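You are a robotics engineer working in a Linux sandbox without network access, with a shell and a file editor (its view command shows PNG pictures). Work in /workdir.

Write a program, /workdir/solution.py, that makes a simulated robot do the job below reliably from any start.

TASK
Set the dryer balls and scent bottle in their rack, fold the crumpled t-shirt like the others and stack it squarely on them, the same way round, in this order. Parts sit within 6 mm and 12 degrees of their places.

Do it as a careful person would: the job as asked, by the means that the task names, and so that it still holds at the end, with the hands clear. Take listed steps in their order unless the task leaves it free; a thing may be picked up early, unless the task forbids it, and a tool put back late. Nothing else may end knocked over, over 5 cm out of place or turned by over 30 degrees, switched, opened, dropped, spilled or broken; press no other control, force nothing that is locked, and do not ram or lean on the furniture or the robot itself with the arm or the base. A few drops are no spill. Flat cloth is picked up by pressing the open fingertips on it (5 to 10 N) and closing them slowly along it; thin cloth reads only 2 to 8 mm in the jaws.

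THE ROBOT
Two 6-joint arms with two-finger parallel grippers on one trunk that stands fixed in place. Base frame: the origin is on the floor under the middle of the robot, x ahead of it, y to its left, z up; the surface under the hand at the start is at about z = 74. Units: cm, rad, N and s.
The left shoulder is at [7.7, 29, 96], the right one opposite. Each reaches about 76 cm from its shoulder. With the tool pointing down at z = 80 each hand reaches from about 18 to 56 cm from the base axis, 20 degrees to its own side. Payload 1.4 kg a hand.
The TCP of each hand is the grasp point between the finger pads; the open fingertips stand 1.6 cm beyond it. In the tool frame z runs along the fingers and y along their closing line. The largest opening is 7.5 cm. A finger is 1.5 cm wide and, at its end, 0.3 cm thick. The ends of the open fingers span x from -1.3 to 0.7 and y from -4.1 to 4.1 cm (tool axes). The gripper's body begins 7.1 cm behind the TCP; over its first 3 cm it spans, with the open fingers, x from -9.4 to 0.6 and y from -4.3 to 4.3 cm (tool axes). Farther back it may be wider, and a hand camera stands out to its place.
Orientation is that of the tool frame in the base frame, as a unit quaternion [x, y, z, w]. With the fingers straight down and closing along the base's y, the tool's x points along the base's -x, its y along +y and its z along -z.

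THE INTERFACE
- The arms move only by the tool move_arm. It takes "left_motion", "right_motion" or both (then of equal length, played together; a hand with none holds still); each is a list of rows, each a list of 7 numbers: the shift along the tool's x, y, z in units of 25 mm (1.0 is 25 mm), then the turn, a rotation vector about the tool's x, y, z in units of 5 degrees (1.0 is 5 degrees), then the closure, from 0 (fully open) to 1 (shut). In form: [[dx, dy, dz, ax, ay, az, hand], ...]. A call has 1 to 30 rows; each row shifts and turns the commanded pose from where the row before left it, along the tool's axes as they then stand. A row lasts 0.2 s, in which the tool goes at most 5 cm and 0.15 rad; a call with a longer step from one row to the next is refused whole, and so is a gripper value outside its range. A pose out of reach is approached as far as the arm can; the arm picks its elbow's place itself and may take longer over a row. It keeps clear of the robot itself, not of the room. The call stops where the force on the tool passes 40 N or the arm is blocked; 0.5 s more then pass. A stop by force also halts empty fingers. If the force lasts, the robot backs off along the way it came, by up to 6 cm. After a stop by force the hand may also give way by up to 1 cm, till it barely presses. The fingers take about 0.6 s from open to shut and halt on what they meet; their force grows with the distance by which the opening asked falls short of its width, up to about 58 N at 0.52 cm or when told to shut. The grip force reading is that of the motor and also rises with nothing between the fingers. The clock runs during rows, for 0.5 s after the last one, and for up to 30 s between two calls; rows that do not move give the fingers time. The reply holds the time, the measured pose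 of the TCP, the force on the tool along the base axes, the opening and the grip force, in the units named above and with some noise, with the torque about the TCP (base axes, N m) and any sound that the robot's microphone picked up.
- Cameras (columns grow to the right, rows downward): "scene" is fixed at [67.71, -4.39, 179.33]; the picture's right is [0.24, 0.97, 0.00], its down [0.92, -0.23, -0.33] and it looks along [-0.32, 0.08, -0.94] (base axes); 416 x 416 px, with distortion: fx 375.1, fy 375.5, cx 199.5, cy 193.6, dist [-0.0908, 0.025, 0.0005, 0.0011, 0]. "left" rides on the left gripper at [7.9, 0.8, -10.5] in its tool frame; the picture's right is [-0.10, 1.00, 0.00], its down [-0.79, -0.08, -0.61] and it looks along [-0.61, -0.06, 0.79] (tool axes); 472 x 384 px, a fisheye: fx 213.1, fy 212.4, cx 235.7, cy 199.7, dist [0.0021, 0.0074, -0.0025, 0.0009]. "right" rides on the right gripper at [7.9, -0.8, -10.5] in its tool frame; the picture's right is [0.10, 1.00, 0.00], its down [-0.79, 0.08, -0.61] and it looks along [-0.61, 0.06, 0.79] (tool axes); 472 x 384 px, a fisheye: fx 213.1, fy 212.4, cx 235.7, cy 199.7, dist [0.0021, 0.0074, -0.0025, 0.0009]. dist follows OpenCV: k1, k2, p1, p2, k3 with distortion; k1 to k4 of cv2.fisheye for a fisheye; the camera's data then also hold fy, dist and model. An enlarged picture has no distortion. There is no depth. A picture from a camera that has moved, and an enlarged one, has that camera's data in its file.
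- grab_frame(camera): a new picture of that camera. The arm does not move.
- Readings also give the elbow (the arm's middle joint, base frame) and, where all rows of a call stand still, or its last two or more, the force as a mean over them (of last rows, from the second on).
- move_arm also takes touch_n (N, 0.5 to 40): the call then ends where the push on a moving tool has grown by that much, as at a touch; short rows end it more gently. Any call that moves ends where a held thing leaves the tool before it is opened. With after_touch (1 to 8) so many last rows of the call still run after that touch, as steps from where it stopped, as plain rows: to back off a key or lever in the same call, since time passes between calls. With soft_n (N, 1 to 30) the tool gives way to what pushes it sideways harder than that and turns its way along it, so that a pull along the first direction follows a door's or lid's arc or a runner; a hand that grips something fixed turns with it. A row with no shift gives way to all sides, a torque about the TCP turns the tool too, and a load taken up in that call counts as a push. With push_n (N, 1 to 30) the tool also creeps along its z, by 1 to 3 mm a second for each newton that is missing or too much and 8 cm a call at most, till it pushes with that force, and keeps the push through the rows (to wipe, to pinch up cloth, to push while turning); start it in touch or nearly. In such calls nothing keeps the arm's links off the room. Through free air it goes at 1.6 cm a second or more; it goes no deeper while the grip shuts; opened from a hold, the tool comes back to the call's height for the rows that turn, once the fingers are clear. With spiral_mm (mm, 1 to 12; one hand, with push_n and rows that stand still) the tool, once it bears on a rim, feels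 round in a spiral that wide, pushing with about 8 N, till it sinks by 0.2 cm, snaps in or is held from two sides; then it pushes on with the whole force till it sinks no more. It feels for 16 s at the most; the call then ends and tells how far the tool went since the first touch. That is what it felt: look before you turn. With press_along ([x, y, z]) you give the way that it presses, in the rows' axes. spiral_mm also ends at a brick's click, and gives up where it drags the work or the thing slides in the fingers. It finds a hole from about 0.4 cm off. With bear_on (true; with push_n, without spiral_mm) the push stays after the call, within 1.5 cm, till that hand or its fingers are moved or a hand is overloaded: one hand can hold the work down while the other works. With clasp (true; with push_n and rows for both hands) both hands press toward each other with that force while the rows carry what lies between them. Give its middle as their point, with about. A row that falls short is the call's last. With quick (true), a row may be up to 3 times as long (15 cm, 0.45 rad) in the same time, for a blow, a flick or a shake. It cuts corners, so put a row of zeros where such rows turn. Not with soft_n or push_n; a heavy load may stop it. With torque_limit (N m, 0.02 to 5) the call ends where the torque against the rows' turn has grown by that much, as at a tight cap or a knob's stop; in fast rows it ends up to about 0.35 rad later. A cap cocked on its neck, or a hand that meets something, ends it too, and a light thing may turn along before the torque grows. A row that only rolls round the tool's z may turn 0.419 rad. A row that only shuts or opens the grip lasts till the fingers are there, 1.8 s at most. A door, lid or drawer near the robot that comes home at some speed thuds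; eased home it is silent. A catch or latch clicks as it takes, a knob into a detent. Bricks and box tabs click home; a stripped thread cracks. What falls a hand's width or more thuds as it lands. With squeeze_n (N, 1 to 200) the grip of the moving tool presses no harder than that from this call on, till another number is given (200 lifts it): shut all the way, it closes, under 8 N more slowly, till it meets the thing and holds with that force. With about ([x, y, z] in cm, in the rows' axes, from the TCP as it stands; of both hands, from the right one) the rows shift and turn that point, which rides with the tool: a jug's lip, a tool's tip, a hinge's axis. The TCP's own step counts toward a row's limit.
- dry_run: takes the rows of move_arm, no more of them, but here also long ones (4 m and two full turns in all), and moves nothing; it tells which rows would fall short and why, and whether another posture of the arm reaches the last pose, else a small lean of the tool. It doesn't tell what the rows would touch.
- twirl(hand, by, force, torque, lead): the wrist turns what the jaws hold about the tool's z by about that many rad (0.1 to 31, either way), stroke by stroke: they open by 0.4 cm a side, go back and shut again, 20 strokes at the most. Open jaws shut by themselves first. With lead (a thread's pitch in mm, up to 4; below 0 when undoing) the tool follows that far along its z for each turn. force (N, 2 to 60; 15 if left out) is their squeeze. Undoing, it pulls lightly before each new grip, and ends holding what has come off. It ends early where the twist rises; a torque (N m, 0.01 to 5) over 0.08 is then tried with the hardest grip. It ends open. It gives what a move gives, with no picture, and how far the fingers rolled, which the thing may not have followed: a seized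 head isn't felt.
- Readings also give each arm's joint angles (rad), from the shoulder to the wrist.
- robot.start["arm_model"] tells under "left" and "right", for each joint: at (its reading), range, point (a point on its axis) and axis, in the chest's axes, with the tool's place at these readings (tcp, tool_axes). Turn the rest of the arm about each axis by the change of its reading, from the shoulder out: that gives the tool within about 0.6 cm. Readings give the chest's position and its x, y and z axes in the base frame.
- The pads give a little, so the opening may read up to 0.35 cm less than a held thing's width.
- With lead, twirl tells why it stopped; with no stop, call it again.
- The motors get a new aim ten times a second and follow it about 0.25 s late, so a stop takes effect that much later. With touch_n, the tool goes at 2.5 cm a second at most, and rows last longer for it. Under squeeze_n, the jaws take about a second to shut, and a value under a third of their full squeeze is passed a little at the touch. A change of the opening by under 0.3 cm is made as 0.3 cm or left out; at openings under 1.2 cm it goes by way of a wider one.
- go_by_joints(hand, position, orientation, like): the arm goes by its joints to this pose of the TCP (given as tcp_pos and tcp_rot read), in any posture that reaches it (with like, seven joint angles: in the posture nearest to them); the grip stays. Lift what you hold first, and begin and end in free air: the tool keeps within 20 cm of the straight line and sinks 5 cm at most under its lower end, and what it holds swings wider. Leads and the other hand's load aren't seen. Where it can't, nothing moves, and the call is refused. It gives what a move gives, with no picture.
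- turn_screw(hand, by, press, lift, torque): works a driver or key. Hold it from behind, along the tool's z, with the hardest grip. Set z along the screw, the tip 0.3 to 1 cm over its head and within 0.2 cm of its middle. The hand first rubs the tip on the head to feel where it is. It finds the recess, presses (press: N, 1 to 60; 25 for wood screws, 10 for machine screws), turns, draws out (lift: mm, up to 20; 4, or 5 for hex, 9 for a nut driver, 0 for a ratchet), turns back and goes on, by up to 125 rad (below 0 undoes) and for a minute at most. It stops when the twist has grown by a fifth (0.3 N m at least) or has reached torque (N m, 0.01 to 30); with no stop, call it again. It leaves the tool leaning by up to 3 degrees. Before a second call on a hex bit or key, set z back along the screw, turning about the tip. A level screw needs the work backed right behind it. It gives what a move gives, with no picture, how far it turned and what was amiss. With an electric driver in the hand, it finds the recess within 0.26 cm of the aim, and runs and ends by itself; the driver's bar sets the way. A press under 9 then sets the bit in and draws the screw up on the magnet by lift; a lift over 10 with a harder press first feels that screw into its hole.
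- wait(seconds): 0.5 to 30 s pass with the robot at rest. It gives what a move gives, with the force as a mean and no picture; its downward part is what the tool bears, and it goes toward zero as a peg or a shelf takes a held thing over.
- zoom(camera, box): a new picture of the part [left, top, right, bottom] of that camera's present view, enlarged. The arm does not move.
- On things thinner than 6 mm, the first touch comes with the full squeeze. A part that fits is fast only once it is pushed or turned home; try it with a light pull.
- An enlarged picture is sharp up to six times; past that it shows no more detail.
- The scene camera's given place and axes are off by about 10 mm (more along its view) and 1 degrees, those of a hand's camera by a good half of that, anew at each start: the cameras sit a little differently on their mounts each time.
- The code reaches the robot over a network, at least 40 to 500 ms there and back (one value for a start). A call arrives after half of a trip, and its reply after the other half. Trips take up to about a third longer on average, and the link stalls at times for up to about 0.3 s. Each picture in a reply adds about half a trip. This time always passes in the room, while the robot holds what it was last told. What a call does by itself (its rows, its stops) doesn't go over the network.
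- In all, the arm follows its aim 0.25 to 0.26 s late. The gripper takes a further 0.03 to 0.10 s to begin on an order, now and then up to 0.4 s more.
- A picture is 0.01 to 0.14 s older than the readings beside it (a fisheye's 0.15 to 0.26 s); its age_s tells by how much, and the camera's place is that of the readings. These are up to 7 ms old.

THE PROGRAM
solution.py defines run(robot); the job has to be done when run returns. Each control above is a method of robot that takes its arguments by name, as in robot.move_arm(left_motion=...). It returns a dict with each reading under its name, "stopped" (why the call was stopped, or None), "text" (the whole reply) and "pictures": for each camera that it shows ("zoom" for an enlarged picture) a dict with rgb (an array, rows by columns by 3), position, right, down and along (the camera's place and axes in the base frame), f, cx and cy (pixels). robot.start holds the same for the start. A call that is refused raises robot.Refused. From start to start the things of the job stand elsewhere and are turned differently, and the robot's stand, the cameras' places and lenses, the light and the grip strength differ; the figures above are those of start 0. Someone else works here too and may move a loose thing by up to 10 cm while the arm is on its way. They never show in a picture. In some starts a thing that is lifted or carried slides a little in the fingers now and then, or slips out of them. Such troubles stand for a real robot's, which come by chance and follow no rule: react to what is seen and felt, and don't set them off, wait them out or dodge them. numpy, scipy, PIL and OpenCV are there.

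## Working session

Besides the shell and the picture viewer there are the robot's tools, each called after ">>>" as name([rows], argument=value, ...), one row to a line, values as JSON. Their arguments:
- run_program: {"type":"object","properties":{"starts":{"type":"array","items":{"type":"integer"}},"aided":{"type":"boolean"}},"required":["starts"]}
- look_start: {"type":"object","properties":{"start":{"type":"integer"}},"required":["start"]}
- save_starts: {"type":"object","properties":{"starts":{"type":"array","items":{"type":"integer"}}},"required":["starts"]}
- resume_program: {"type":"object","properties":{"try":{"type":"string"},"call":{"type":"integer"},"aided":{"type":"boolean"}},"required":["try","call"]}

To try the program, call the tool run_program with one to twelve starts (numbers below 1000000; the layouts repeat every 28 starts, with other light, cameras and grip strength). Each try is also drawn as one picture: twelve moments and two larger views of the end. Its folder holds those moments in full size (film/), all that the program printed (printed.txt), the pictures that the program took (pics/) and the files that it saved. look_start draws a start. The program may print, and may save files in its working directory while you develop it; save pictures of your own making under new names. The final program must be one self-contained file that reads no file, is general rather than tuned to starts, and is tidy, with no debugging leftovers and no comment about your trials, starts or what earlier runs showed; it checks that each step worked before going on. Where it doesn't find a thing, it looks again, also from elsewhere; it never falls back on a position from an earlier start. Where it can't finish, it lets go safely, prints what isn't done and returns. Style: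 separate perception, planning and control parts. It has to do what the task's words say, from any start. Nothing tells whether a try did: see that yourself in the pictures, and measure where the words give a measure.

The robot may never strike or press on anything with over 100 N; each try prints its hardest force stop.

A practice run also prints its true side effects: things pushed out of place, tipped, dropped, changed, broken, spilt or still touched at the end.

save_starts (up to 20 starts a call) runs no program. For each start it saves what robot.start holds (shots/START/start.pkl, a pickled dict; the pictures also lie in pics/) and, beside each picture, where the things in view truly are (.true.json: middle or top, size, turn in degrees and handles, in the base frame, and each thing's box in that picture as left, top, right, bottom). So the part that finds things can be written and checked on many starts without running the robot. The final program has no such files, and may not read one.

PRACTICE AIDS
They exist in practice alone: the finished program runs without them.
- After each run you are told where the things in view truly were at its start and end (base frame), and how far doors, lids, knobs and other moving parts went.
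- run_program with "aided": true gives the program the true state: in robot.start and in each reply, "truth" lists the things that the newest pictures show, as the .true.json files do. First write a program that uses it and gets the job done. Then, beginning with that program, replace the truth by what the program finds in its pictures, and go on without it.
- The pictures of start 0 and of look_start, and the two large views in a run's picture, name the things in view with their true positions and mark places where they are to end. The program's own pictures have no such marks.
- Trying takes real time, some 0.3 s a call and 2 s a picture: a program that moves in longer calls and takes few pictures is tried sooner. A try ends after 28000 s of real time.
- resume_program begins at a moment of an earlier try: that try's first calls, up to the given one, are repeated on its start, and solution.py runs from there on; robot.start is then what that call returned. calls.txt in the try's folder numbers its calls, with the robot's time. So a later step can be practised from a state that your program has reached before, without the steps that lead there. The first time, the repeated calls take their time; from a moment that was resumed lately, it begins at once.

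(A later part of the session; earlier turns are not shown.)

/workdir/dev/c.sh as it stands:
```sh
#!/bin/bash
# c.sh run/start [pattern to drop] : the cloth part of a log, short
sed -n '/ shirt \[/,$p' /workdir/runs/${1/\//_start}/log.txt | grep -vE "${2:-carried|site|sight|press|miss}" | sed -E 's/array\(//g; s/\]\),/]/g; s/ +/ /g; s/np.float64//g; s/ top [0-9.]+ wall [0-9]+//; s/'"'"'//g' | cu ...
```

```bash
cd /workdir && cat src/b_see_cloth.py
```

```text
def mirrored(half):
    """A symmetric line, from its half on the side of +y, which begins in the middle."""
    half = np.array(half, float)
    return np.vstack([half[:0:-1] * (1, -1), half])


def spaced(corners, step):
    """Points at even steps along the line through the corners, and the normals to their right."""
    run = np.append(0.0, np.cumsum(length(np.diff(corners, axis=0))))
    places = np.linspace(0.0, run[-1], int(run[-1] / step) + 1)
    points = np.column_stack([np.interp(places, run, values) for values in corners.T])
    ahead = np.gradient(points, axis=0)
    return points, ahead[:, ::-1] * (1, -1) / length(ahead)[:, None]


# The flat shirt's frame has its origin between the tips of the collar and heads toward the hem.
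SHIRT_LENGTH, BODY_HALF = 42.5, 15.3
SHOULDER_LINE = mirrored([(1.3, 0.0), (0.9, 3.2), (0.0, 5.2), (1.1, 6.3), (2.3, 8.9), (4.6, 14.0)])
NOTCH, NOTCH_SCALES = mirrored([(1.3, 0.0), (0.9, 3.2), (0.0, 5.2), (1.1, 6.3)]), ((1.0, 1.0), (1.45, 0.95), (1.2, 0.88))
NECK_LINE = mirrored([(1.3, 0.0), (0.9, 3.2), (0.0, 5.2), (1.1, 6.3), (1.9, 8.0)])
SHIRT_OUTLINE = mirrored([(0.0, 0.0), (0.0, 5.2), (4.6, 14.0), (13.0, 23.0), (19.0, 20.0), (19.0, 16.0), (42.5, 15.3), (42.5, 0.0)])
SHIRT_COVER = np.vstack([spaced(SHIRT_OUTLINE, 4.0)[0], list(itertools.product((12, 22, 32), (-8, 0, 8)))])

# A folded shirt's frame has its origin in the middle and heads toward the collar.
FOLDED_OUTLINE = mirrored([(10.2, 0.0), (10.5, 3.0), (11.3, 5.0), (10.1, 6.1), (9.0, 9.0), (0.0, 9.2), (-10.0, 8.6),
                           (-10.7, 5.0), (-11.0, 0.0)])
DUCK = np.array([-4.1, 0.0])
DUCK_OUTLINE = np.array([(-5.1, 0.0) + 3.35 * unit(a) for a in range(50, 311, 20)] +
                        [(-0.9, -0.2) + 2.1 * unit(a) for a in range(-45, 101, 29)])
CLOTH_Z = TABLE_Z + 0.4


def cleaned(likeness):
    return ndimage.binary_opening(cv2.GaussianBlur(np.float32(likeness), (0, 0), 0.8) > 0.5, np.ones((3, 3)))


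def cloth_mask(plan):
    return cleaned(np.maximum(plan.teal(), plan.yellow()))


def depth_map(plan, mask):
    """How deep each cell lies within the mask, or outside it; an unseen cell takes after the nearest seen one."""
    mask = mask[tuple(ndimage.distance_transform_edt(~plan.seen, return_distances=False, return_indices=True))]
    depth = np.where(mask, ndimage.distance_transform_edt(mask) - 0.5, 0.5 - ndimage.distance_transform_edt(~mask))
    return cv2.GaussianBlur(np.float32(depth * plan.step), (0, 0), 0.8)


class Silhouette:
    """A piece of cloth as seen from above."""

    def __init__(self, plan, mask):
        self.plan, self.mask, self.depths = plan, mask, depth_map(plan, mask)
        self.centre, self.area = plan.xy[mask].mean(axis=0), mask.sum() * plan.step ** 2
        contour = max(cv2.findContours(np.uint8(mask), cv2.RETR_EXTERNAL, cv2.CHAIN_APPROX_NONE)[0], key=len)
        self.rim = plan.place(contour[::2, 0, ::-1])
        self.rim += self.depth(self.rim)[:, None] * self.outward(self.rim)
        self.whole = (plan.read(ndimage.binary_erosion(plan.seen, iterations=3), self.rim) < 0.5).sum() < 6
        printed = plan.yellow() * mask
        self.face_up = printed.sum() * plan.step ** 2 > 4.0
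        self.print_centre = np.tensordot(printed, plan.xy) / max(printed.sum(), 1.0)

    def depth(self, xy):
        return self.plan.read(self.depths, xy)

    def outward(self, xy, reach=1.2):
        ring = np.array([unit(a) for a in range(0, 360, 30)])
        way = -self.depth(np.asarray(xy)[..., None, :] + reach * ring) @ ring
        return way / np.maximum(length(way), 1e-6)[..., None]

    def nearest(self, xy):
        return self.rim[length(self.rim - xy).argmin()]

    def corners(self):
        """The places where the rim juts out."""
        jut = 0.5 - self.plan.ring_mean(self.mask, 0.0, 3.0)[0]
        return np.array(self.plan.peaks(jut * (self.mask & (self.depths < self.plan.step)), 0.09, 4.0))

    def sides(self, frame, ahead):
        """Where the rim lies to the right and to the left of a frame's axis, so far along it."""
        local = frame.local(self.rim)
        miss = np.abs(local[:, 0] - ahead)
        across = local[miss < max(0.7, miss.min() + 0.1), 1]
        return np.array([across.min(), across.max()])

    def end(self, frame, across):
        """How far the cloth reaches along a frame's axis, so far to the left of it."""
        return self.sides(Frame(frame.origin, frame.heading + 90), across)[0] * -1


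def find_shirt(view, centre, half, pile):
    """The silhouette of the largest piece of cloth beside the pile, or None."""
    plan = Plan(view, centre, half, CLOTH_Z, 0.25)
    rays = at(plan.xy, CLOTH_Z) - view.position
    from_pile = np.min([pile.distance(view.position + rays * (z - view.position[2]) / rays[..., 2:], PILE_SIZE)
                        for z in (TABLE_Z, PILE_Z)], axis=0)
    for gap in (-99.0, 0.5, 1.5, 3.0):
        labels, count = ndimage.label(cloth_mask(plan) & plan.seen & (from_pile > gap))
        areas = np.bincount(labels[from_pile > 3.0], minlength=count + 1)[1:] * plan.step ** 2
        if count == 0 or areas.max() < 80.0:
            return None
        mask = ndimage.binary_fill_holes(labels == 1 + areas.argmax())
        if (mask & (from_pile < max(gap, -3.0) + 0.5)).sum() * plan.step ** 2 < 6.0:
            break
    return Silhouette(plan, mask)


def snap_frame(shirt, frame, points):
    """The frame near a guess that brings a model's points onto the rim, and by how much they miss it."""
    def misses(change):
        return shirt.depth(Frame(frame.origin + change[:2], frame.heading + change[2]).world(points))

    fit = least_squares(misses, np.zeros(3), loss="soft_l1", f_scale=0.3, x_scale=(1, 1, 4), diff_step=None)
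    return Frame(frame.origin + fit.x[:2], frame.heading + fit.x[2]), np.abs(fit.fun)


def collar_doubt(shirt, frame):
    """How little the cloth at a notch of the rim looks like a collar: a dark rib with a seam, between two sloping shoulders."""
    across, ahead = np.arange(-4.5, 4.6, 0.3), np.arange(-1.5, 3.5, 0.05)
    edge = ahead[(shirt.depth(frame.world(np.dstack(np.meshgrid(ahead, across)))) > 0).argmax(axis=1)]
    points = np.dstack(np.broadcast_arrays(edge[:, None] + np.arange(0.0, 7.0, 0.1), across[:, None]))
    light = ndimage.uniform_filter1d(shirt.plan.read(shirt.plan.light, frame.world(points)), 5, axis=0)
    seam = (ndimage.grey_closing(light, size=(1, 11)) - light)[:, 10:23].max(axis=1)
    rib = np.median(light[:, 25:], axis=1) - light[:, 5:18].mean(axis=1)
    shoulders = shirt.depth(frame.world([(1.2, -8.5), (1.2, 8.5), (5.0, -8.5), (5.0, 8.5)])) * (1, 1, -1, -1)
    lacks = (0.07, 0.03 if shirt.face_up else 0.06) - np.percentile([seam, rib], 35, axis=1)
    return np.clip(lacks, 0.0, 0.1) @ (1.3, 0.8) + 0.06 * np.clip(shoulders, 0.0, 2.0).sum()


def find_collar(shirt):
    """The shirt's frame as its collar tells it, and the doubt about it."""
    line, nape = spaced(NOTCH, 0.4)[0], NOTCH[len(NOTCH) // 2]
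    chest = np.moveaxis(np.mgrid[6:13:3, -6:7:3], 0, -1).reshape(-1, 2)
    guesses, fits = [], []
    for heading in range(0, 360, 5):
        turned = Frame((0, 0), heading)
        costs = np.minimum(np.abs(shirt.depth(shirt.rim[:, None] + turned.world(line - nape))), 1.5).mean(axis=1)
        costs += (shirt.depth(shirt.rim[:, None] + turned.world(chest - nape)) < 0).mean(axis=1)
        guesses += [(costs[k], Frame(shirt.rim[k] - turned.world(nape), heading)) for k in np.argsort(costs)[:12]]
    for _, guess in sorted(guesses, key=first):
        if len(fits) < 8 and all(length(guess.origin - frame.origin) > 4.0 for frame, _ in fits):
            frame, misses = min((snap_frame(shirt, guess, line * scale) for scale in NOTCH_SCALES), key=lambda fit: fit[1].mean())
            fits.append((frame, misses.mean() + collar_doubt(shirt, frame)))
    return min(fits, key=last)


def find_body(shirt):
    """The frame of a shirt that lies roughly open, told by its whole outline, and the mean misfit. Its ends may be tucked in."""
    fits = []
    for heading, tucked in itertools.product(range(0, 360, 15), (0.0, 4.0)):
        end = SHIRT_LENGTH - tucked
        line = np.vstack([spaced(SHOULDER_LINE, 1.0)[0], spaced(mirrored([(end, 0.0), (end, BODY_HALF), (21.0, BODY_HALF)]), 1.5)[0]])
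        frame, misses = snap_frame(shirt, Frame(shirt.centre - end / 2 * unit(heading), heading), line)
        sleeves = shirt.depth(frame.world([(12.0, -BODY_HALF - 2.0), (12.0, BODY_HALF + 2.0)]))
        fits.append((frame, np.minimum(misses, 3.0).mean() + 0.02 * tucked - 0.1 * np.clip(sleeves, -2.0, 0.0).sum()))
    return min(fits, key=last)


def find_neck(shirt):
    """The shirt's frame as the collar tells it and as the body does, each None where it is doubtful."""
    (collar, doubt), (body, misfit) = find_collar(shirt), find_body(shirt)
    log('shirt', shirt.centre, 'area %.0f collar' % shirt.area, collar.origin, '%.0f %.2f body' % (collar.heading, doubt), body.origin, '%.0f %.2f' % (body.heading, misfit), shirt.face_up, ts())  #D
    return collar if doubt < 0.22 and shirt.area > 600.0 else None, body if misfit < 1.35 else None


def body_frame(shirt, collar):
    """The shirt's frame, its axis set through the middle of the body."""
    stations = np.arange(25.0, 38.0, 3.0)
    middles = [shirt.sides(collar, ahead).mean() for ahead in stations]
    slope, start = np.polyfit(np.append(stations, [0.0] * 3), np.append(middles, [0.0] * 3), 1)
    return Frame(collar.world((0.0, start)), collar.heading + math.degrees(math.atan(slope)))


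def lies_flat(shirt, frame, leeway):
    """Whether the body and the sleeves lie spread out. What is folded in later may be curled a little."""
    hem = np.array([shirt.end(frame, across) for across in (-9.0, -4.5, 0.0, 4.5, 9.0)])
    sides = np.abs([shirt.sides(frame, ahead) for ahead in (25.0, 30.0, 35.0, hem.min() - 4.0)]) - BODY_HALF
    across = frame.local(shirt.rim)[:, 1]
    faults = (np.ptp(hem) / 3.0, np.abs(hem - SHIRT_LENGTH - 1.0).max() / 2.7, sides.max() / 2.6, -sides.min() / 3.3,
              (22.0 - min(across.max(), -across.min())) / 5.5)
    log('   flat? hem', hem, 'sides', sides.ravel(), 'area %.0f' % shirt.area, np.array(faults))  #D
    return max(faults) < leeway


def follow_neck(shirt, frame):
    """The frame of a shirt whose neck may have shifted a little, while its hem has stayed."""
    neck, misses = snap_frame(shirt, frame, spaced(NECK_LINE, 0.6)[0])
    if misses.mean() > 0.45 or length(neck.origin - frame.origin) > 4.0:
        return frame
    return Frame(neck.origin, angle_of(frame.world((SHIRT_LENGTH - 3.0, 0.0)) - neck.origin))


def find_crease(view, frame, stations, side):
    """The points (in the frame) where the cloth ends on one side, at those stations along the axis that are in view."""
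    plan = Plan(view, frame.world((np.mean(stations), 11.0 * side)), np.ptp(stations) / 2 + 9.0, CLOTH_Z, 0.2)
    depths, clear, points = depth_map(plan, cloth_mask(plan)), ndimage.binary_erosion(plan.seen, iterations=3), []
    for ahead in stations:
        line = np.array([(ahead, side * across) for across in np.arange(16.0, 5.0, -0.05)])
        edge = (plan.read(depths, frame.world(line)) > 0).argmax()
        if edge > 0 and plan.read(clear, frame.world(line[edge])) > 0.5:
            points.append(line[edge])
    return np.reshape(points, (-1, 2))


def find_package(shirt, heading):
    """The frame and the size of the least rectangle round a folded shirt that heads roughly this way."""
    frames = [Frame(shirt.centre, heading + turn) for turn in np.arange(-20.0, 20.1, 0.5)]
    frame = min(frames, key=lambda frame: np.ptp(np.percentile(frame.local(shirt.rim), (3, 97), axis=0), axis=0).prod())
    ends = np.percentile(frame.local(shirt.rim), (1, 99), axis=0)
    return Frame(frame.world(ends.mean(axis=0)), frame.heading), np.ptp(ends, axis=0)


def jut(shirt, frame, size):
    """By how much a part of a folded shirt sticks out beyond the bulk of its side, at the most."""
    juts = []
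    for quarter in range(4):
        turned = Frame(frame.origin, frame.heading + 90 * quarter)
        side = [shirt.end(turned, across) for across in np.linspace(-0.4, 0.4, 17) * size[1 - quarter % 2]]
        juts.append(turned.local(shirt.rim)[:, 0].max() - np.percentile(side, 60))
    return max(juts)


def package_faults(shirt, frame, size):
    """By how much (about cm) a folded shirt is beyond each of the limits of a neat one."""
    duck = frame.local(shirt.print_centre) if shirt.face_up else np.full(2, 9.0)
    log('   jut %.1f' % jut(shirt, frame, size), 'duck', duck)  #D
    return {"size": np.abs(size - PILE_SIZE).max() - 2.1, "not square": 20.0 * (0.845 - shirt.area / size.prod()),
            "something sticks out": jut(shirt, frame, size) - 1.5, "collar not in the middle": abs(duck[1]) - 2.0,
            "print": abs(duck[0] - DUCK[0]) - 3.0}


def outline_from_above(view, frame, z):
    """How far the cloth at the height z reaches back and right, and ahead and left, in a frame; and where its print lies."""
    plan = Plan(view, frame.origin, 24.0, z, 0.25)
    labels, count = ndimage.label(cloth_mask(plan) & plan.seen)
    if count == 0:
        raise Trouble("the pile is not seen")
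    cloth = Silhouette(plan, ndimage.binary_fill_holes(labels == 1 + np.bincount(labels.ravel())[1:].argmax()))
    return np.percentile(frame.local(cloth.rim), (2, 98), axis=0), frame.local(cloth.print_centre) if cloth.face_up else None


def register(view, points, normals, pivot, spread, bulk=0.0):
    """Fits a rim of teal cloth to the picture, by a shift and a turn (rad) about the pivot of the given spread.

    Cloth that stands up by bulk may hide the rim on its far side. Gives where the pivot truly is, the turn
    as a matrix, and the share of the visible rim that fits."""
    level = points[:, 2].mean()
    plan = Plan(view, points[:, :2].mean(axis=0), np.ptp(points[:, :2], axis=0) / 2 + 9.0, level, 0.2)
    depths, clear = depth_map(plan, cleaned(plan.teal())), ndimage.binary_erosion(plan.seen, iterations=2)
    rays = points - view.position
    slopes = (rays[:, :2] * normals).sum(axis=1) / -rays[:, 2]
    doubt = 0.2 + 0.35 * np.abs(slopes) + bulk * np.maximum(slopes, 0.0) + 0.012 * length(points - pivot)

    def traces(change):
        rays = pivot + change[:3] + (points - pivot) @ turn_about(change[3:]).T - view.position
        return (view.position + rays * (level - view.position[2]) / np.minimum(rays[:, 2:], -0.5))[:, :2]

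    def misses(change, seen):
        return np.append(plan.read(depths, traces(change * spread)) * seen / doubt, 1.5 * change)

    def cost(change):
        places = traces(change * spread)
        miss = np.minimum(np.abs(plan.read(depths, places)) / (doubt + 0.4), 2.0)
        return np.where(plan.read(clear, places) > 0.5, miss, 0.8).mean() + 0.02 * change @ change

    change = min((np.array([x, y, 0, 0, 0, 0]) for x, y in itertools.product(np.linspace(-2.4, 2.4, 13), repeat=2)), key=cost)
    for softness in (2.0, 1.0, 1.0):
        seen = plan.read(clear, traces(change * spread)) > 0.5
        fit = least_squares(misses, change, args=(seen,), loss="cauchy", f_scale=softness, diff_step=None)
        change = fit.x
    share = (np.abs(fit.fun[:-6]) < 1.5)[seen].sum() / max(seen.sum(), 15)
    return pivot + (change * spread)[:3], turn_about((change * spread)[3:]), share


def find_duck(view, centre, half, z):
    """The frame of the folded shirt whose top lies at the height z, told by its print and its outline, and the match."""
    plan = Plan(view, centre, np.add(half, 14.0), z, 0.4)
    teal, yellow = (np.where(plan.seen, values, 0.5) for values in (plan.teal(), plan.yellow()))
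    rim, outward = spaced(FOLDED_OUTLINE, 2.0)
    terms = ((teal, rim - 2.0 * outward, 1.0), (teal, rim + 3.5 * outward, -1.0), (yellow, [(-6.5, 0), (-4, 0), (-0.8, 0)], 0.5))
    ducks = plan.peaks(plan.ring_mean(yellow, 0.0, 2.0)[0] * plan.ring_mean(teal, 5.0, 6.0)[0] * plan.seen, 0.35, 8.0)[:4]
    frames = [Frame(duck - Frame((0, 0), heading).world(DUCK + (back, 0)), heading)
              for duck in ducks for heading in range(0, 360, 4) for back in (-1.0, 0.5)]
    fits = [(frame, sum(weight * plan.read(values, frame.world(spots)).mean() for values, spots, weight in terms) / 1.5)
            for frame in frames]
    return max(fits, key=last, default=(None, 0.0))


def fit_pile(view, pile, spot, spread):
    """Where the view shows a spot on the pile's top, the turn that levels the view, and the match."""
    rim, outward = spaced(FOLDED_OUTLINE, 1.0)
    rim, outward = pile.world(rim), outward @ pile.axes
    faces_camera = ((view.position[:2] - rim) * outward).sum(axis=1) > 0
    duck = pile.world(DUCK_OUTLINE)
    points = np.vstack([at(rim, np.where(faces_camera, TABLE_Z + 0.6, PILE_Z - 0.6)), at(duck, PILE_Z)])
    inward = pile.world(DUCK) - duck
    return register(view, points, np.vstack([outward, 0.1 * inward]), at(pile.world(spot), PILE_Z), spread)


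def stack_fault(bare, stacked, pile, size, duck):
    """How far the shirt lies beside the pile's middle, and by how much it is beyond the limits of a square stack.

    bare and stacked are views from one place, before and after; the shirt has this size and its print at the place duck."""
    frame = find_duck(bare, pile.origin, 6.0, PILE_Z)[0] or pile
    middle, turn, _ = fit_pile(bare, Frame(frame.origin, pile.heading), (0.0, 0.0), (1.5, 1.5, 0.7, 0.05, 0.05, 0.07))
    frame = Frame(middle, pile.heading + angle_of(turn[:, 0]))
    edges, _ = outline_from_above(bare, frame, middle[2] - 0.5)
    overhangs = (outline_from_above(stacked, frame, middle[2] + 1.3)[0] - edges) * [[-1.0], [1.0]]
    seen = outline_from_above(stacked, frame, middle[2] + 3.5)[1]
    shift = np.full(2, 9.0) if seen is None else seen - duck
    log('   overhangs', overhangs.ravel(), 'edges', edges.ravel())  #D
    return shift, max(overhangs.max() - 2.1, (np.abs(shift) + np.abs(size - PILE_SIZE) / 2).max() - 2.5)
```

```bash
cd /workdir && cat src/e_plan_cloth.py
```

```text
PINCH_TILTS = (0, 12, -12, 24, -24, 31, -31, 38, -38, 41)
PLANNED_EASINGS = easings(range(-20, 101, 4), (0, 12, 24), (0.0,))
NEEDED_EASINGS = easings(range(-20, 101, 4), (0, 12, 24, 36), (0.0, 1.5, -1.5, 3.0, -3.0, 5.0, -5.0))
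DIP = 5.0
HANG_Z = 116.0
HOIST = ((84.0, 0.1, 0.03), (94.0, 0.45, 0.15), (104.0, 0.8, 0.3), (113.0, 1.0, 0.45), (HANG_Z, 1.0, 0.6), (HANG_Z, 1.0, 1.0))
LAY_AWAY = ((-35.0, 110.5, 0), (-20.0, 88.5, 0), (-8.0, 79.7, 0), (0.0, 77.8, 0))
LAY_FAR_AWAY = ((-43.0, 119.0, 0), (-30.0, 106.5, 0), (-15.0, 91.0, 0), (-5.0, 81.0, 0), (0.0, 77.8, 0))
LAY_TOWARD = ((43.5, 112.0, 0), (34.5, 100.0, 0), (24.0, 90.0, 20), (11.5, 80.0, 25), (3.0, 75.5, 25))
NECK_LIFT = [(2.3, 79.0, 0.0), (0.5, 86.0, 0.3), (-0.5, 93.0, 0.3)]
SHAKE_WIDTH, SHOULDER_GRIP, NECK_GRIP = 35.0, 13.8, 7.2
SHOULDER_REACHES = (10.0, 8.5, 7.0)
CORNER_PULL, NECK_SLIDE = np.array([0.3, 0.1]), 0.7
TRAIL, LAST_LEG, EDGE_TURN = 9.0, 20.0, 8.0

Pinch = namedtuple("Pinch", "score spot pose yaw tilt outward")
Waypoint = namedtuple("Waypoint", "point turn lean")
Hold = namedtuple("Hold", "name spots lay")


def fingertip(rot):
    """The point between the fingertips (tool axes) that meets the table first."""
    return FINGERTIP - (np.clip(5 * rot[2, 0], -1.0, 1.0), 0.0, 0.0)


def pinch_options(hand, spot, outward, slack, obstacles, dip=DIP):
    """The ways for a hand to pinch cloth at a spot, closing along the direction outward, give or take slack.

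    The outer finger dips, so that it gets under the cloth's edge."""
    out, options = at(unit(bearing(hand, spot)), 0.0), []
    for side, turn, tilt in itertools.product((-90, 90), range(-slack, slack + 1, 10), PINCH_TILTS):
        yaw = outward + side + turn
        rot = attitude(yaw, tilt * unit(yaw) - dip * unit(outward + turn))
        pose = Pose(spot - rot @ fingertip(rot), rot)
        if all(reachable(hand, shifted(pose, shift)) for shift in (0.7 * out - 2 * UP, 4 * UP - out, 4 * UP)):
            room = min(clearance(pose, 4.0, obstacles), 1.0)
            ease = 0.00035 * tilt ** 2 + 0.1 * max(0, tilt - 38) + 0.0006 * turn ** 2 + 0.001 * abs(wrap(yaw - bearing(hand, spot)))
            options += [Pinch(room - ease, spot, pose, yaw, tilt, outward + turn)] * int(room > -1.0)
    return options


def follow(hand, pinch, waypoints, obstacles, ways=PLANNED_EASINGS):
    """The poses that lead the pinched cloth through the waypoints, or None, and the mean strain of their easing.

    A waypoint without a lean keeps the tilt of the pinch; a lean that cannot be had is lessened."""
    found = []
    for point, turn, lean in waypoints:
        yaw = pinch.yaw + turn
        lean = pinch.tilt * unit(yaw) if lean is None else lean
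        leans = [lean] + [0.5 * lean, 0.0 * lean] * bool(lean.any())
        poses = ((strain + 15.0 * k, pose) for k, lean in enumerate(leans)
                 for strain, pose in eased(hand, point, yaw, lean, fingertip(pinch.pose.rot), ways))
        found.append(next(((strain, pose) for strain, pose in poses
                           if reachable(hand, pose, 0.05) and clearance(pose, 0.0, obstacles) > 0.5), None))
        if found[-1] is None:
            return None, math.inf
    return list(map(last, found)), np.mean(list(map(first, found)))


def carries(hand, options, waypoints, obstacles):
    """Scores, pinches and paths for the best of a hand's pinches with which it can follow its waypoints."""
    found = []
    for pinch in sorted(options, key=first, reverse=True)[:70]:
        poses, strain = follow(hand, pinch, waypoints, obstacles - (0.0, 0.0, 0.0, 1.0))
        if poses:
            found.append((pinch.score - 0.01 * strain, pinch, [pinch.pose] + poses))
    return found


def with_hops(hand, path):
    """A path that begins with each hand rising in its turn, as one does to pinch anew."""
    return [raised(path[0], 5.0 * (hand == rising)) for rising in SIDE] + path


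def plan_carries(options, waypoints, obstacles, count=6):
    """The best choices of a pinch for each hand, as scores, pinches and paths. Two arms had better keep apart."""
    hands = list(options)
    found = [carries(hand, options[hand], waypoints[hand], obstacles) for hand in hands] if all(options.values()) else [[]]
    if not all(found):
        return []
    scores = sum(np.ix_(*(list(map(first, choices)) for choices in found)))
    if len(hands) == 2:
        a, b = (np.array([[np.column_stack(arm_balls(hand, pose, HAND_CORNERS)) for pose in with_hops(hand, path)] for _, _, path in choices])
                for hand, choices in zip(hands, found))
        gaps = np.array([(length(one[:, :, None, :3] - b[:, :, None, :, :3]) - one[:, :, None, 3] - b[:, :, None, :, 3])
                         .min(axis=(1, 2, 3)) for one in a])
        scores = scores + 0.3 * np.minimum(gaps, 4.5) + 0.05 * np.minimum(gaps, 8.0)
    best = zip(*np.unravel_index(np.argsort(-scores, axis=None)[:3 * count:3], scores.shape))
    return [(scores[index], *({hand: choices[k][part] for hand, choices, k in zip(hands, found, index)} for part in (1, 2)))
            for index in best]


def bar_frame(spots):
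    """The frame between two pinched spots, with the left hand's on its left, and their distance."""
    way = (spots["left"] - spots["right"])[:2]
    return Frame((spots["left"] + spots["right"]) / 2, angle_of(way) - 90), length(way)


def bar_waypoints(stations, width, heading):
    """Both hands' waypoints for stations of frame, height and lean, from pinches made with the bar at this heading.

    On a short bar the hands lean apart."""
    splay = np.interp(width, (24.0, 32.0), (20.0, 0.0))
    return {hand: [Waypoint(at(frame.world((0.0, side * width / 2)), z), wrap(frame.heading - heading), (lean, -side * splay) @ frame.axes)
                   for frame, z, lean in stations] for hand, side in SIDE.items()}


def hoist_stations(start, goal, lay):
    """Stations that lift the bar from its start to where a lay into the goal frame begins."""
    way, turn = goal.world((lay[0][0], 0.0)) - start.origin, wrap(goal.heading - start.heading)
    return [(Frame(start.origin + moved * way, start.heading + turned * turn), z, 0) for z, turned, moved in HOIST]


def lay_stations(goal, lay):
    return [(Frame(goal.world((ahead, 0.0)), goal.heading), z, lean) for ahead, z, lean in lay]


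def shoulder_lay(reach):
    """The lay that puts the collar in its place when the hands hold the shoulders so far from its tips."""
    return LAY_TOWARD[:1] + tuple((ahead + 0.45 * reach - 2.65, z, lean) for ahead, z, lean in LAY_TOWARD[1:])


def shoulder_spots(shirt, collar, reach):
    """The places on the shoulders that lie so far from the tips of the collar, the left hand's first."""
    spots = []
    for side in SIDE.values():
        tip = collar.world((0.0, 5.2 * side))
        misses = 3.0 * np.abs(length(shirt.rim - tip) - reach) + length(shirt.rim - tip - reach * unit(collar.heading + 58 * side))
        spots.append(shirt.rim[misses.argmin()])
    return spots


def body_holds(shirt, body):
    """The holds of a roughly open shirt that leave it face down, and those that leave it face up, the most promising first.

    A lay away from the robot turns the shirt over if it lies ahead of the hands."""
    def spots(*places):
        return [shirt.nearest(body.world(place)) for place in places]

    def ends_face_up(hold):
        bar, _ = bar_frame(dict(zip(SIDE, hold.spots)))
        return shirt.face_up != (bar.local(shirt.centre)[0] > 0)

    hems, hips, yokes = ([Hold(name, spots((left, 18.0 * side), (right, -18.0 * side)), LAY_FAR_AWAY) for left, right in aheads for side in (1, -1)]
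                         for name, aheads in (("hem", [(45, 45)]), ("hips", [(45, 34), (34, 45), (36, 36), (45, 28), (28, 38)]), ("yoke", [(2, 2)])))
    sides = [Hold("side", spots((14.0, 26.0 * side), (45.0, 18.0 * side))[::order], LAY_AWAY) for order in (1, -1) for side in (1, -1)]
    return list(itertools.filterfalse(ends_face_up, hems + sides + hips)), list(filter(ends_face_up, yokes + sides))


def corner_holds(shirt, chance):
    """Holds at any two corners, rather neighbours and rather near ones."""
    corners = sorted(shirt.corners(), key=lambda corner: angle_of(corner - shirt.centre))
    pairs = [(skip + chance.uniform(0.0, 1.2) + 0.035 * (corner + corners[k - skip])[0], corner, corners[k - skip])
             for skip in (1, 2) for k, corner in enumerate(corners) if skip < len(corners)]
    return [Hold("corners", sorted(pair, key=last, reverse=True), lay)
            for _, *pair in sorted(pairs, key=first) for lay in (LAY_FAR_AWAY, LAY_AWAY)]


def reversal_waypoints(corner, end):
    """A way that lifts the shirt by a corner and lays it down from right to left, so that this corner lies at the place end."""
    places = ((corner, 80.0), (corner, 95.0), (end - (0.0, 38.0), 114.0), (end - (0.0, 18.0), 93.0), (end, 77.0))
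    return [Waypoint(at(place, z), 0.0, None) for place, z in places]


def stretched_sleeve(grip):
    """Where a place on a sleeve's upper edge (in the shirt's frame) lies when the sleeve is spread out."""
    side = np.sign(grip[1])
    way = (grip[0], side * grip[1] - 5.2)
    return ((0.0, 5.2) + min(length(way), 21.0) * unit(max(angle_of(way), 57.0))) * (1, side)


def flap_waypoints(start, end, lift, drop):
    """An arc that turns a flap over and ends by drop above the cloth."""
    lift = min(lift, 0.42 * length(end - start))
    return [Waypoint(at(start + (end - start) * (1 - math.cos(math.pi * share)) / 2,
                        TABLE_Z + 0.6 + lift * math.sin(math.pi * share) + drop * share), 0.0, None)
            for share in (0.2, 0.4, 0.6, 0.8, 1.0)]


def crease_pull(points, held, crease):
    """How to move the held edge of a flap so that its crease, now through the points, comes to lie at this distance from the axis."""
    middle = points.mean(axis=0)
    ahead, across = (points - middle).T
    slope = ahead @ across / (ahead @ ahead + 40.0)
    now = middle[1] + slope * (held[0] - middle[0])
    return np.clip(1.7 * np.array([slope * (held[1] - now), crease - now]), (-2.5, -3.5), (2.5, 3.5))


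def neck_grips(strip, frame, wider):
    """Where each hand takes the neck end of the strip (in its frame): beside the collar, short of the rounded corner."""
    backward, grips = Frame(frame.origin, frame.heading + 180), {}
    for hand, side in SIDE.items():
        across = side * (np.clip(side * strip.sides(frame, 4.5)[int(side > 0)] - 1.7, 5.6, NECK_GRIP) + wider)
        grips[hand] = (0.5 - strip.end(backward, -across), across)
    return grips


def neck_waypoints(frame, grips, stations):
    """Both hands' waypoints at the neck, for stations of distance along the shirt, height and share of the wrist's turn."""
    return {hand: [Waypoint(at(frame.world((ahead, grips[hand][1] - 0.1 * side)), z), 10.0 * side * share, None)
                   for ahead, z, share in stations] for hand, side in SIDE.items()}


def half_fold_stations(end):
    """The arc that carries the raised neck over the fold, down to so far along the shirt."""
    arc = [(end - 20.5 + 20.0 * math.sin(angle), 75.5 + 18.0 * math.cos(angle), 0.3 + 0.55 * math.sin(angle))
           for angle in np.radians([10, 30, 55, 75])]
    return arc + [(end, 76.0, 1.0)]


def drag_waypoints(package, grip, pile, direction):
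    """A way that draws a folded shirt by a grip at its corner onto the pile. Its last leg comes from this direction of the pile's frame.

    The hand turns as the shirt trails behind it."""
    goal = grip + CORNER_PULL
    x, y = goal + LAST_LEG * unit(direction)
    points = [at(package.world(grip), TABLE_Z + 2.0)]
    x0, y0 = pile.local(points[0])
    way = [(np.interp(across, (y + 4.0, max(y0, 30.0)), (x + 1.0, x0)), across, z)
           for across, z in ((24.0, 77.5), (16.0, 83.0), (y + 4.0, 86.5)) if across < y0 - 3.0]
    way += [(x, y, 87.0), (*(goal + 0.45 * LAST_LEG * unit(direction)), 84.0), (*goal, 80.0)]
    points += [at(pile.world(point[:2]), point[2]) for point in way]
    start = trail = package.heading + angle_of(grip)
    waypoints = [Waypoint(points[0], 0.0, np.zeros(2))]
        count = int(length(b - a) / 9.0) + 1
        for share in np.arange(1, count + 1) / count:
            for _ in range(10):
                trail += math.degrees(math.sin(math.radians(angle_of(b - a) - trail)) * length((b - a)[:2]) / (10 * count * TRAIL))
            waypoints.append(Waypoint(a + share * (b - a), trail - start, np.zeros(2)))
    return waypoints


def square_drag(package, grip, pile):
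    """The way onto the pile at whose end the shirt lies square with it, though the pile's edge turns it a little."""
    ways = [drag_waypoints(package, grip, pile, direction) for direction in range(12, 50)]
    log('   direction', 12 + np.argmin([abs(wrap(package.heading + way[-1].turn + EDGE_TURN - pile.heading)) for way in ways]))  #D
    return min(ways, key=lambda way: abs(wrap(package.heading + way[-1].turn + EDGE_TURN - pile.heading)))


class Site:
    """Chooses where on the table the shirt is laid: clear of the rack and the pile, in reach and in view."""

    def __init__(self, table, rack, pile, camera):
        self.table, self.rack, self.pile, self.camera = table, rack, pile, camera
        self.for_folding = self._best((20, 42), self._folding_margins)
        self.for_lay = {LAY_AWAY: self._best((46, 75), self._shaking_margins), LAY_FAR_AWAY: self._best((55, 78), self._drawing_margins)}
        self.middle = self.for_lay[LAY_AWAY][0].world((-14.0, 0.0))

    def suits(self, frame):
        """Whether a flat shirt can be folded where it lies."""
        grid = [(*f.origin, f.heading) for f in (frame, self.for_folding[0])]
        here, best = self._scores(np.array(grid), self._folding_margins)
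        log('   suits %.1f %.1f' % (here, best))  #D
        return here > min(best, 0.0) - 3.5 and frame.origin[0] > self.table.near + 0.3

    @staticmethod
    def _scores(grid, margins):
        """The softened least margin of each frame in a grid of x, y and heading."""
        c, s = (wave(np.radians(grid[:, 2:])) for wave in (np.cos, np.sin))

        def world(points):
            x, y = np.reshape(points, (-1, 2)).T
            return grid[:, None, :2] + np.stack([c * x - s * y, s * x + c * y], axis=-1)

        terms = np.array([term.min(axis=1) for term in margins(world)])
        return -1.5 * np.log(np.exp(-np.maximum(terms, -40) / 1.5).sum(axis=0)) - 0.015 * np.abs(wrap(grid[:, 2] - 5))

    def _best(self, x_range, margins):
        grid = np.moveaxis(np.mgrid[x_range[0]:x_range[1]:1.5, -48:20:1.5, -30:61:5], 0, -1).reshape(-1, 3)
        frames = []
        for index in np.argsort(-self._scores(grid, margins))[:600]:
            if len(frames) < 5 and all(length((grid[index] - (*f.origin, f.heading)) * (1, 1, 0.3)) > 3.0 for f in frames):
                if not frames: log('   site', grid[index], self._scores(grid[index:index + 1], margins))  #D
                frames.append(Frame(grid[index, :2], grid[index, 2]))
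        return frames

    def _room(self, points):
        return np.minimum(self.rack.distance(points, RACK_SIZE), self.pile.distance(points, PILE_SIZE)) - 1.0

    def _in_view(self, points):
        pixels = self.camera.pixels(at(points, TABLE_Z))
        return 0.3 * np.minimum(pixels, self.camera.lit.shape[::-1] - pixels).min(axis=-1) + 3.0

    def _shaking_margins(self, world):
        """For the frame in which a lay away from the robot ends."""
        cover = np.array([(x, y) for x in (-28, -19, -10, 0) for y in (-1, -0.5, 0, 0.5, 1)]) * (1, 21)
        cover[:5, 1] *= 0.55
        yield self._room(world(cover))
        yield self._in_view(world(cover))
        yield world([(-29, -8), (-29, 8)])[..., 0] - max(self.table.near + 1.0, 24.0)
        yield self.table.far - world(cover[-5:])[..., 0]
        for hand, side in SIDE.items():
            yield 67.5 - stretch(hand, world((0.0, side * SHAKE_WIDTH / 2)))
            yield world((LAY_AWAY[0][0], side * SHAKE_WIDTH / 2))[..., 0] - 25.0

    def _drawing_margins(self, world):
        """For the frame in which a lay ends that draws the shirt out lengthwise by its hem."""
        cover = SHIRT_COVER - (SHIRT_LENGTH, 0.0)
        yield self._room(world(cover)) + 1.0
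        yield self._in_view(world(cover[::2]))
        yield 0.7 * (world(cover)[..., 0] - self.table.near - 1.0)
        yield self.table.far - world(cover)[..., 0]
        for hand, side in SIDE.items():
            yield 2.0 * (69.0 - stretch(hand, world((0.0, side * BODY_HALF))))
            start = world((LAY_FAR_AWAY[0][0], side * BODY_HALF))
            yield np.minimum(start[..., 0] - 24.0, 68.0 - stretch(hand, start))

    def _folding_margins(self, world):
        """For the frame of the flat shirt."""
        yield self._room(world(SHIRT_COVER))
        yield self._in_view(world(SHIRT_COVER[::2]))
        yield world([(2.0, -NECK_GRIP), (2.0, NECK_GRIP)])[..., 0] - 26.0
        yield 2.0 * (world(SHOULDER_LINE)[..., 0] - self.table.near - 2.0)
        yield self.table.far - world(SHIRT_COVER[::2])[..., 0]
        for side in (1, -1):
            flap = world([(38.0, 15.0 * side), (38.0, 0.0)])
            yield np.max([((65.5, 69.5) - stretch(hand, flap)).min(axis=1, keepdims=True) for hand in SIDE], axis=0)
        for hand, side in SIDE.items():
            yield 73.0 - stretch(hand, world((LAY_TOWARD[0][0], side * SHOULDER_GRIP)))
            yield 66.0 - stretch(hand, world([(31.0, side * NECK_GRIP), (2.0, side * NECK_GRIP)]))
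```

```bash
cd /workdir && cat dev/pk.py | head -50; python dev/pk.py 061/11 061/15 061/25 061/27; ls -la view/*.png | tail -5
```

```text
import sys
from lib import *
# pk.py run/start ... : flat shirt, strip, hanging neck, package, in the strip's frame
def topview(v, F, z, lo=-6, hi=50, half=26, s=5):
    a=hi-(np.arange((hi-lo)*s)+.5)/s; b=half-(np.arange(2*half*s)+.5)/s; P=F.world(np.stack(np.meshgrid(a,b,indexing='ij'),-1)); uv=v.pixels(at(P,z)).astype(np.float32)
    im=cv2.remap(v.rgb,uv[...,0],uv[...,1],cv2.INTER_CUBIC); im=(255*(im/255.)**.7).astype(np.uint8)
    for y in (-9.45,9.45): im[::4,int((half-y)*s)]=255
    return im
ims=[]
for r in sys.argv[1:]:
    r,_,k=r.partition(':'); k=int(k or 0)
    L=open('/workdir/runs/'+r.replace('/','_start')+'/log.txt').read().splitlines()
    i=[i for i,l in enumerate(L) if ' package ' in l][k]; j=max(j for j in range(i) if ' half [' in L[j]); f=max(f for f in range(j) if ' shirt [' in L[f])
    st=max(f for f in range(j) if ' strip [' in L[f]); hm=[h for h in range(j,i) if ' hem ' in L[h] and 'aside' in L[h]][-1]
    x,y,h=map(float,re.findall(r'-?\d+\.?\d*',L[j].split('half')[1])[:3]); F=Frame((x,y),h); n=lambda q:int(L[q].split()[0])
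    row=[topview(zoomview(r,n(f)),F,74.4),topview(zoomview(r,n(st)),F,74.6,half=14),topview(zoomview(r,n(hm)),F,74.6,half=14),topview(zoomview(r,n(i)),F,75,half=16)]
    cv2.putText(row[0],r,(4,14),0,.5,(255,255,0)); ims.append(np.hstack(row))
cam.save('a',cam.grid(ims,2))
-rw-r--r-- 1 agent agent  148748 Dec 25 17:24 view/lay.png
-rw-r--r-- 1 agent agent 3010533 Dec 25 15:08 view/m0.png
-rw-r--r-- 1 agent agent 2841276 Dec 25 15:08 view/m1.png
-rw-r--r-- 1 agent agent 1860765 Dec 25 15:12 view/t0.png
-rw-r--r-- 1 agent agent 1798177 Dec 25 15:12 view/t1.pngTraceback (most recent call last):
  File "/workdir/dev/pk.py", line 13, in <module>
    i=[i for i,l in enumerate(L) if ' package ' in l][k]; j=max(j for j in range(i) if ' half [' in L[j]); f=max(f for f in range(j) if ' shirt [' in L[f])
      ~~~~~~~~~~~~~~~~~~~~~~~~~~~~~~~~~~~~~~~~~~~~~~~^^^
IndexError: list index out of range
```

```bash
cd /workdir && python dev/pk.py 061/11 061/15 061/25 061/5 061/12 061/10; dev/c.sh 061/11 | awk '$1>=224 && $1<=335' | cut -c1-260
```

```text
224 355.6 shirt [46.5 -7.5] area 1400 collar [ 24.7 -10.3] 9 0.12 body [24.8 -9.8] 6 0.39 False TRUE c [44.1 -8.1 74.6] open 0.89 neck [ 24.5 -10.6 74.2]
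224 355.6 flat? hem [43.4 43.3 42.8 42.3 44.1] sides [0.6 0.6 0.6 0.7 0.6 0.5 0.3 0.3] area 1400 [ 0.6 0.5 0.3 -0.1 -0.1]
224 355.6 suits -2.0 -0.9
226 355.6 cap offset [ 0.4 -0.2] 0.86 0.65 TRUE middle-socket [-0.1 0.1 -1.3] tilt 0
228 355.6 strip [ 24.8 -10.3] [-15.5 -22.2 -19.6 -15.6 -16. -15.8 -15.6] [15.2 20.8 20.6 15.9 16. 15.8 15.3] TRUE c [44.1 -8.1 74.6] open 0.89 neck [ 24.5 -10.6 74.2]
228 355.6 pinch {left: ([61.4, 8.8] -3, 38, 0.2)}
235 372.6 shut [0.22]
237 375.5 crease 7.9 held [38.6 2.4] [35 37 38 40 41] [7.8 7.4 7. 7.5 8.2]
242 383.5 strip [26.4 -8. ] [-18.3 -23.8 -20.6 -16.3 -16.4 -15.8 -14.6] [12.1 18. 21.5 15. 8.9 7.8 8.9] TRUE c [45.5 -8.6 74.8] open 0.78 neck [26.1 -8.5 74.2]
242 383.5 pinch {right: ([ 62.7, -20.5] 3, 24, 0.8)}
249 395.7 shut [0.23]
251 398.8 crease -8.6 held [35.4 -3.6] [] []
253 400.0 crease -8.6 held [35.4 -2.4] [] []
258 406.8 strip [26.5 -8. ] [-16.3 -20.9 -20.3 -11.1 -9.2 -8.7 -6.7] [12.1 18. 21.5 12. 8.9 7.6 8.9] TRUE c [45.9 -7.7 74.9] open 0.68 neck [26.2 -8.6 74.2]
258 406.8 pinch {left: ([41.6, 13.6] 3, 0, 1.0)}
266 419.7 shut [0.23]
268 424.2 crease 8.4 held [11.4 -4.8] [ 6 8 10 12 14 16 18 20] [8.1 7.9 7.6 7.5 7.2 6.8 6.5 6.6]
270 425.6 crease 8.4 held [13.5 -3.2] [ 6 8 10 12 14 16 18 20] [8.1 8. 7.8 7.5 7.2 6.8 6.6 6.6]
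272 427.0 crease 8.4 held [13.9 -1.3] [ 6 8 10 12 14 16 18 20] [8.1 8. 7.8 7.5 7.2 6.9 6.7 6.6]
275 429.1 crease 8.4 held [13.9 0.6] [ 6 8 10 12 14 16 18 20] [8.7 8.8 8.6 8.3 8.2 8. 7.7 7.8]
280 441.3 strip [26.4 -7.6] [-15.6 -21.2 -21. -11.3 -9.3 -8.7 -6.8] [8.4 8.1 7.7 7.4 7.3 7.5 8.7] TRUE c [45.5 -9.6 74.9] open 0.56 neck [26.2 -8.1 74.2]
280 441.3 pinch {right: ([ 41.6, -28.2] 3, 0, 1.0)}
288 453.2 shut [0.31]
290 457.7 crease -9.1 held [11.4 3.4] [14 16 18 20] [-9.1 -9. -8.7 -8.6]
295 464.1 strip [26.4 -7.6] [-9.6 -9.7 -9.5 -9.3 -8.8 -8.4 -6.7] [8.5 8.2 7.6 7.3 7.2 7.6 8.8] TRUE c [45.1 -7.5 75.1] open 0.44 neck [26.1 -8. 74.2]
295 464.1 width -9.6 9.6
296 464.1 gap 4.9 margin 1.3
296 464.1 half [26.4 -7.6] 2.0 strip 42.5 [ 1.5 6.9 2.1 -7.2]
301 478.1 !! STOP stopped in row 7 (left hand): the arm was blocked; the commanded pose is now the measured one {left: [26.9, 0.2, 86.8] right: [ 28.4, -14.5, 87.4])}
301 478.1 pinch {left: ([27.7, -0.6] 261, 31, 0.6), right: ([ 28.7, -14.8] 281, -24, 0.7)}
312 491.4 shut [0.09, 0.22]
320 500.7 shut [0.32]
322 503.2 hem 28.2 aside 1.7 TRUE c [34.1 -6.8 80.1] open 0.34 neck [23. -8.3 92.8]
331 522.2 jut 0.8 duck [-4.5 2.2]
331 522.2 package [45.8 -4.9] 4.5 size [23.2 22.1] fill 0.80 TRUE c [43.5 -4.9 75.6] open 0.27 neck [54.6 -2.8 74.5]
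331 522.2 PRINT Folding the shirt anew: size, not square, collar not in the middle.
333 522.2 shirt [45.8 -4.8] area 412 collar [57.6 -2.1] 182 0.32 body [57.9 -2.3] 183 2.65 True TRUE c [43.5 -4.9 75.6] open 0.27 neck [54.6 -2.8 74.5]
334 522.2 gap 8.1 margin 1.3
334 522.2 hold corners short
334 522.2 pinch {left: ([38.3, 4.3] 20, 12, 0.9), right: ([ 37.2, -14.6] -51, 0, 0.9)}
```

View /workdir/view/a.png

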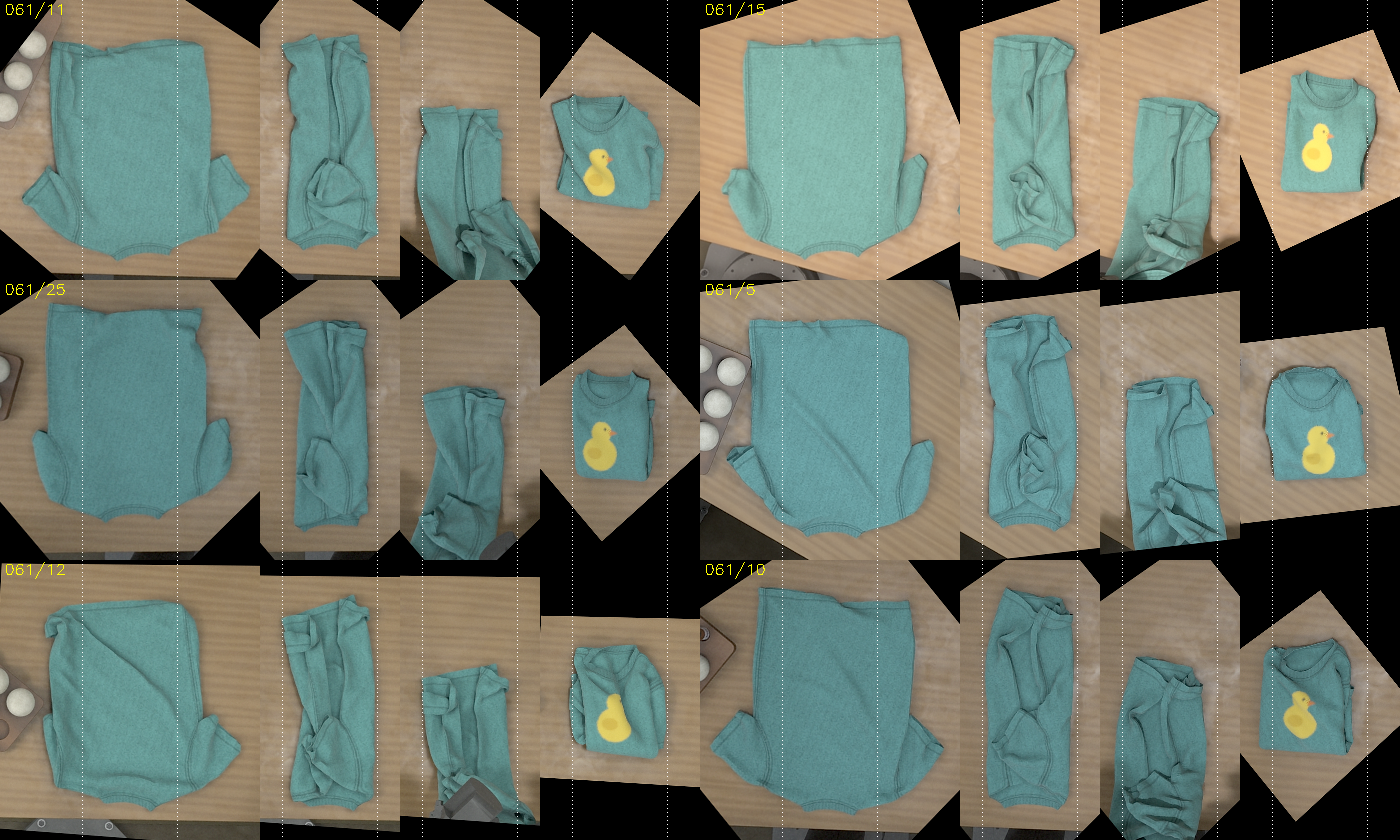

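```bash
cd /workdir && cat dev/sv.py; python dev/sv.py 061/13 n=8; grep -c "shirt \[" runs/061_start13/log.txt
```

```text
# sv.py RUN/START:k,k ... : the shirt at the k-th look of the spreading
exec(open('/workdir/dev/lib.py').read())
import sys
ims=[]; n=5
for a in sys.argv[1:]:
    if a.startswith('n='): n=int(a[2:]); continue
    r,ks=a.split(':')
    L=[l for l in open('/workdir/runs/'+r.replace('/','_start')+'/log.txt') if re.search(r'^\d+ +[\d.]+ shirt \[',l)]
    for k in map(int,ks.split(',')):
        l=L[k]; call=int(l.split()[0]); c=np.array(re.search(r'shirt \[(.*?)\]',l)[1].split(),float)
        v=zoomview(r,call); plan=Plan(v,c,29,CLOTH_Z,0.19); im=show(plan); im=(255*(im/255.)**.7).astype(np.uint8)
        m=re.search(r'area (\d+) collar \[.*?\] (-?\d+) ([\d.]+) body \[.*?\] (-?\d+) ([\d.]+)',l)
        cv2.putText(im,f'{r}:{k} {m[1]} {m[3]} {m[5]}',(4,14),0,.45,(255,255,0)); ims.append(im)
cam.save('a',cam.grid(ims,min(n,len(ims))))
27Traceback (most recent call last):
  File "/workdir/dev/sv.py", line 7, in <module>
    r,ks=a.split(':')
    ^^^^
ValueError: not enough values to unpack (expected 2, got 1)
```

```bash
cd /workdir && python dev/sv.py 061/13:$(seq -s, 0 26) n=7; python dev/sp.py 061 13
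```

```text
== 13 >333/.34/2.5 heaSpt>926/.37/1.8 corSp>957/.35/1.6 corL>1325/.27/0.6 sidSp>1146/.12/0.8^ sidSpt>923/.37/1.9 corLt>1070/.32/1.5^ corLt>1148/.22/0.8 yokL>978/.37/1.7^ T>966/.34/1.8^ corL>1095/.40/1.0^ hemL>1164/.35/0.8 yokL>1035/.40/1.5^ corL>1108/.32/0.9 yokL>1023/.49/1.6^ corL>1128/.32/0.8 corLt>1136/.43/0.8^ corL>1104/.34/0.9 yokLt>971/.40/1.6^ corL>1085/.30/1.1 R[it could not be spread]>481/.26/2.8 corLt>1167/.31/1.1^ corSpt>1178/.40/0.6 hipL>1242/.34/0.6 yokL>1206/.42/0.8^ hemLt>1337/.30/0.3 hipL>1238/.34/0.5  yokL[CRASH TimeoutError('ca]
```

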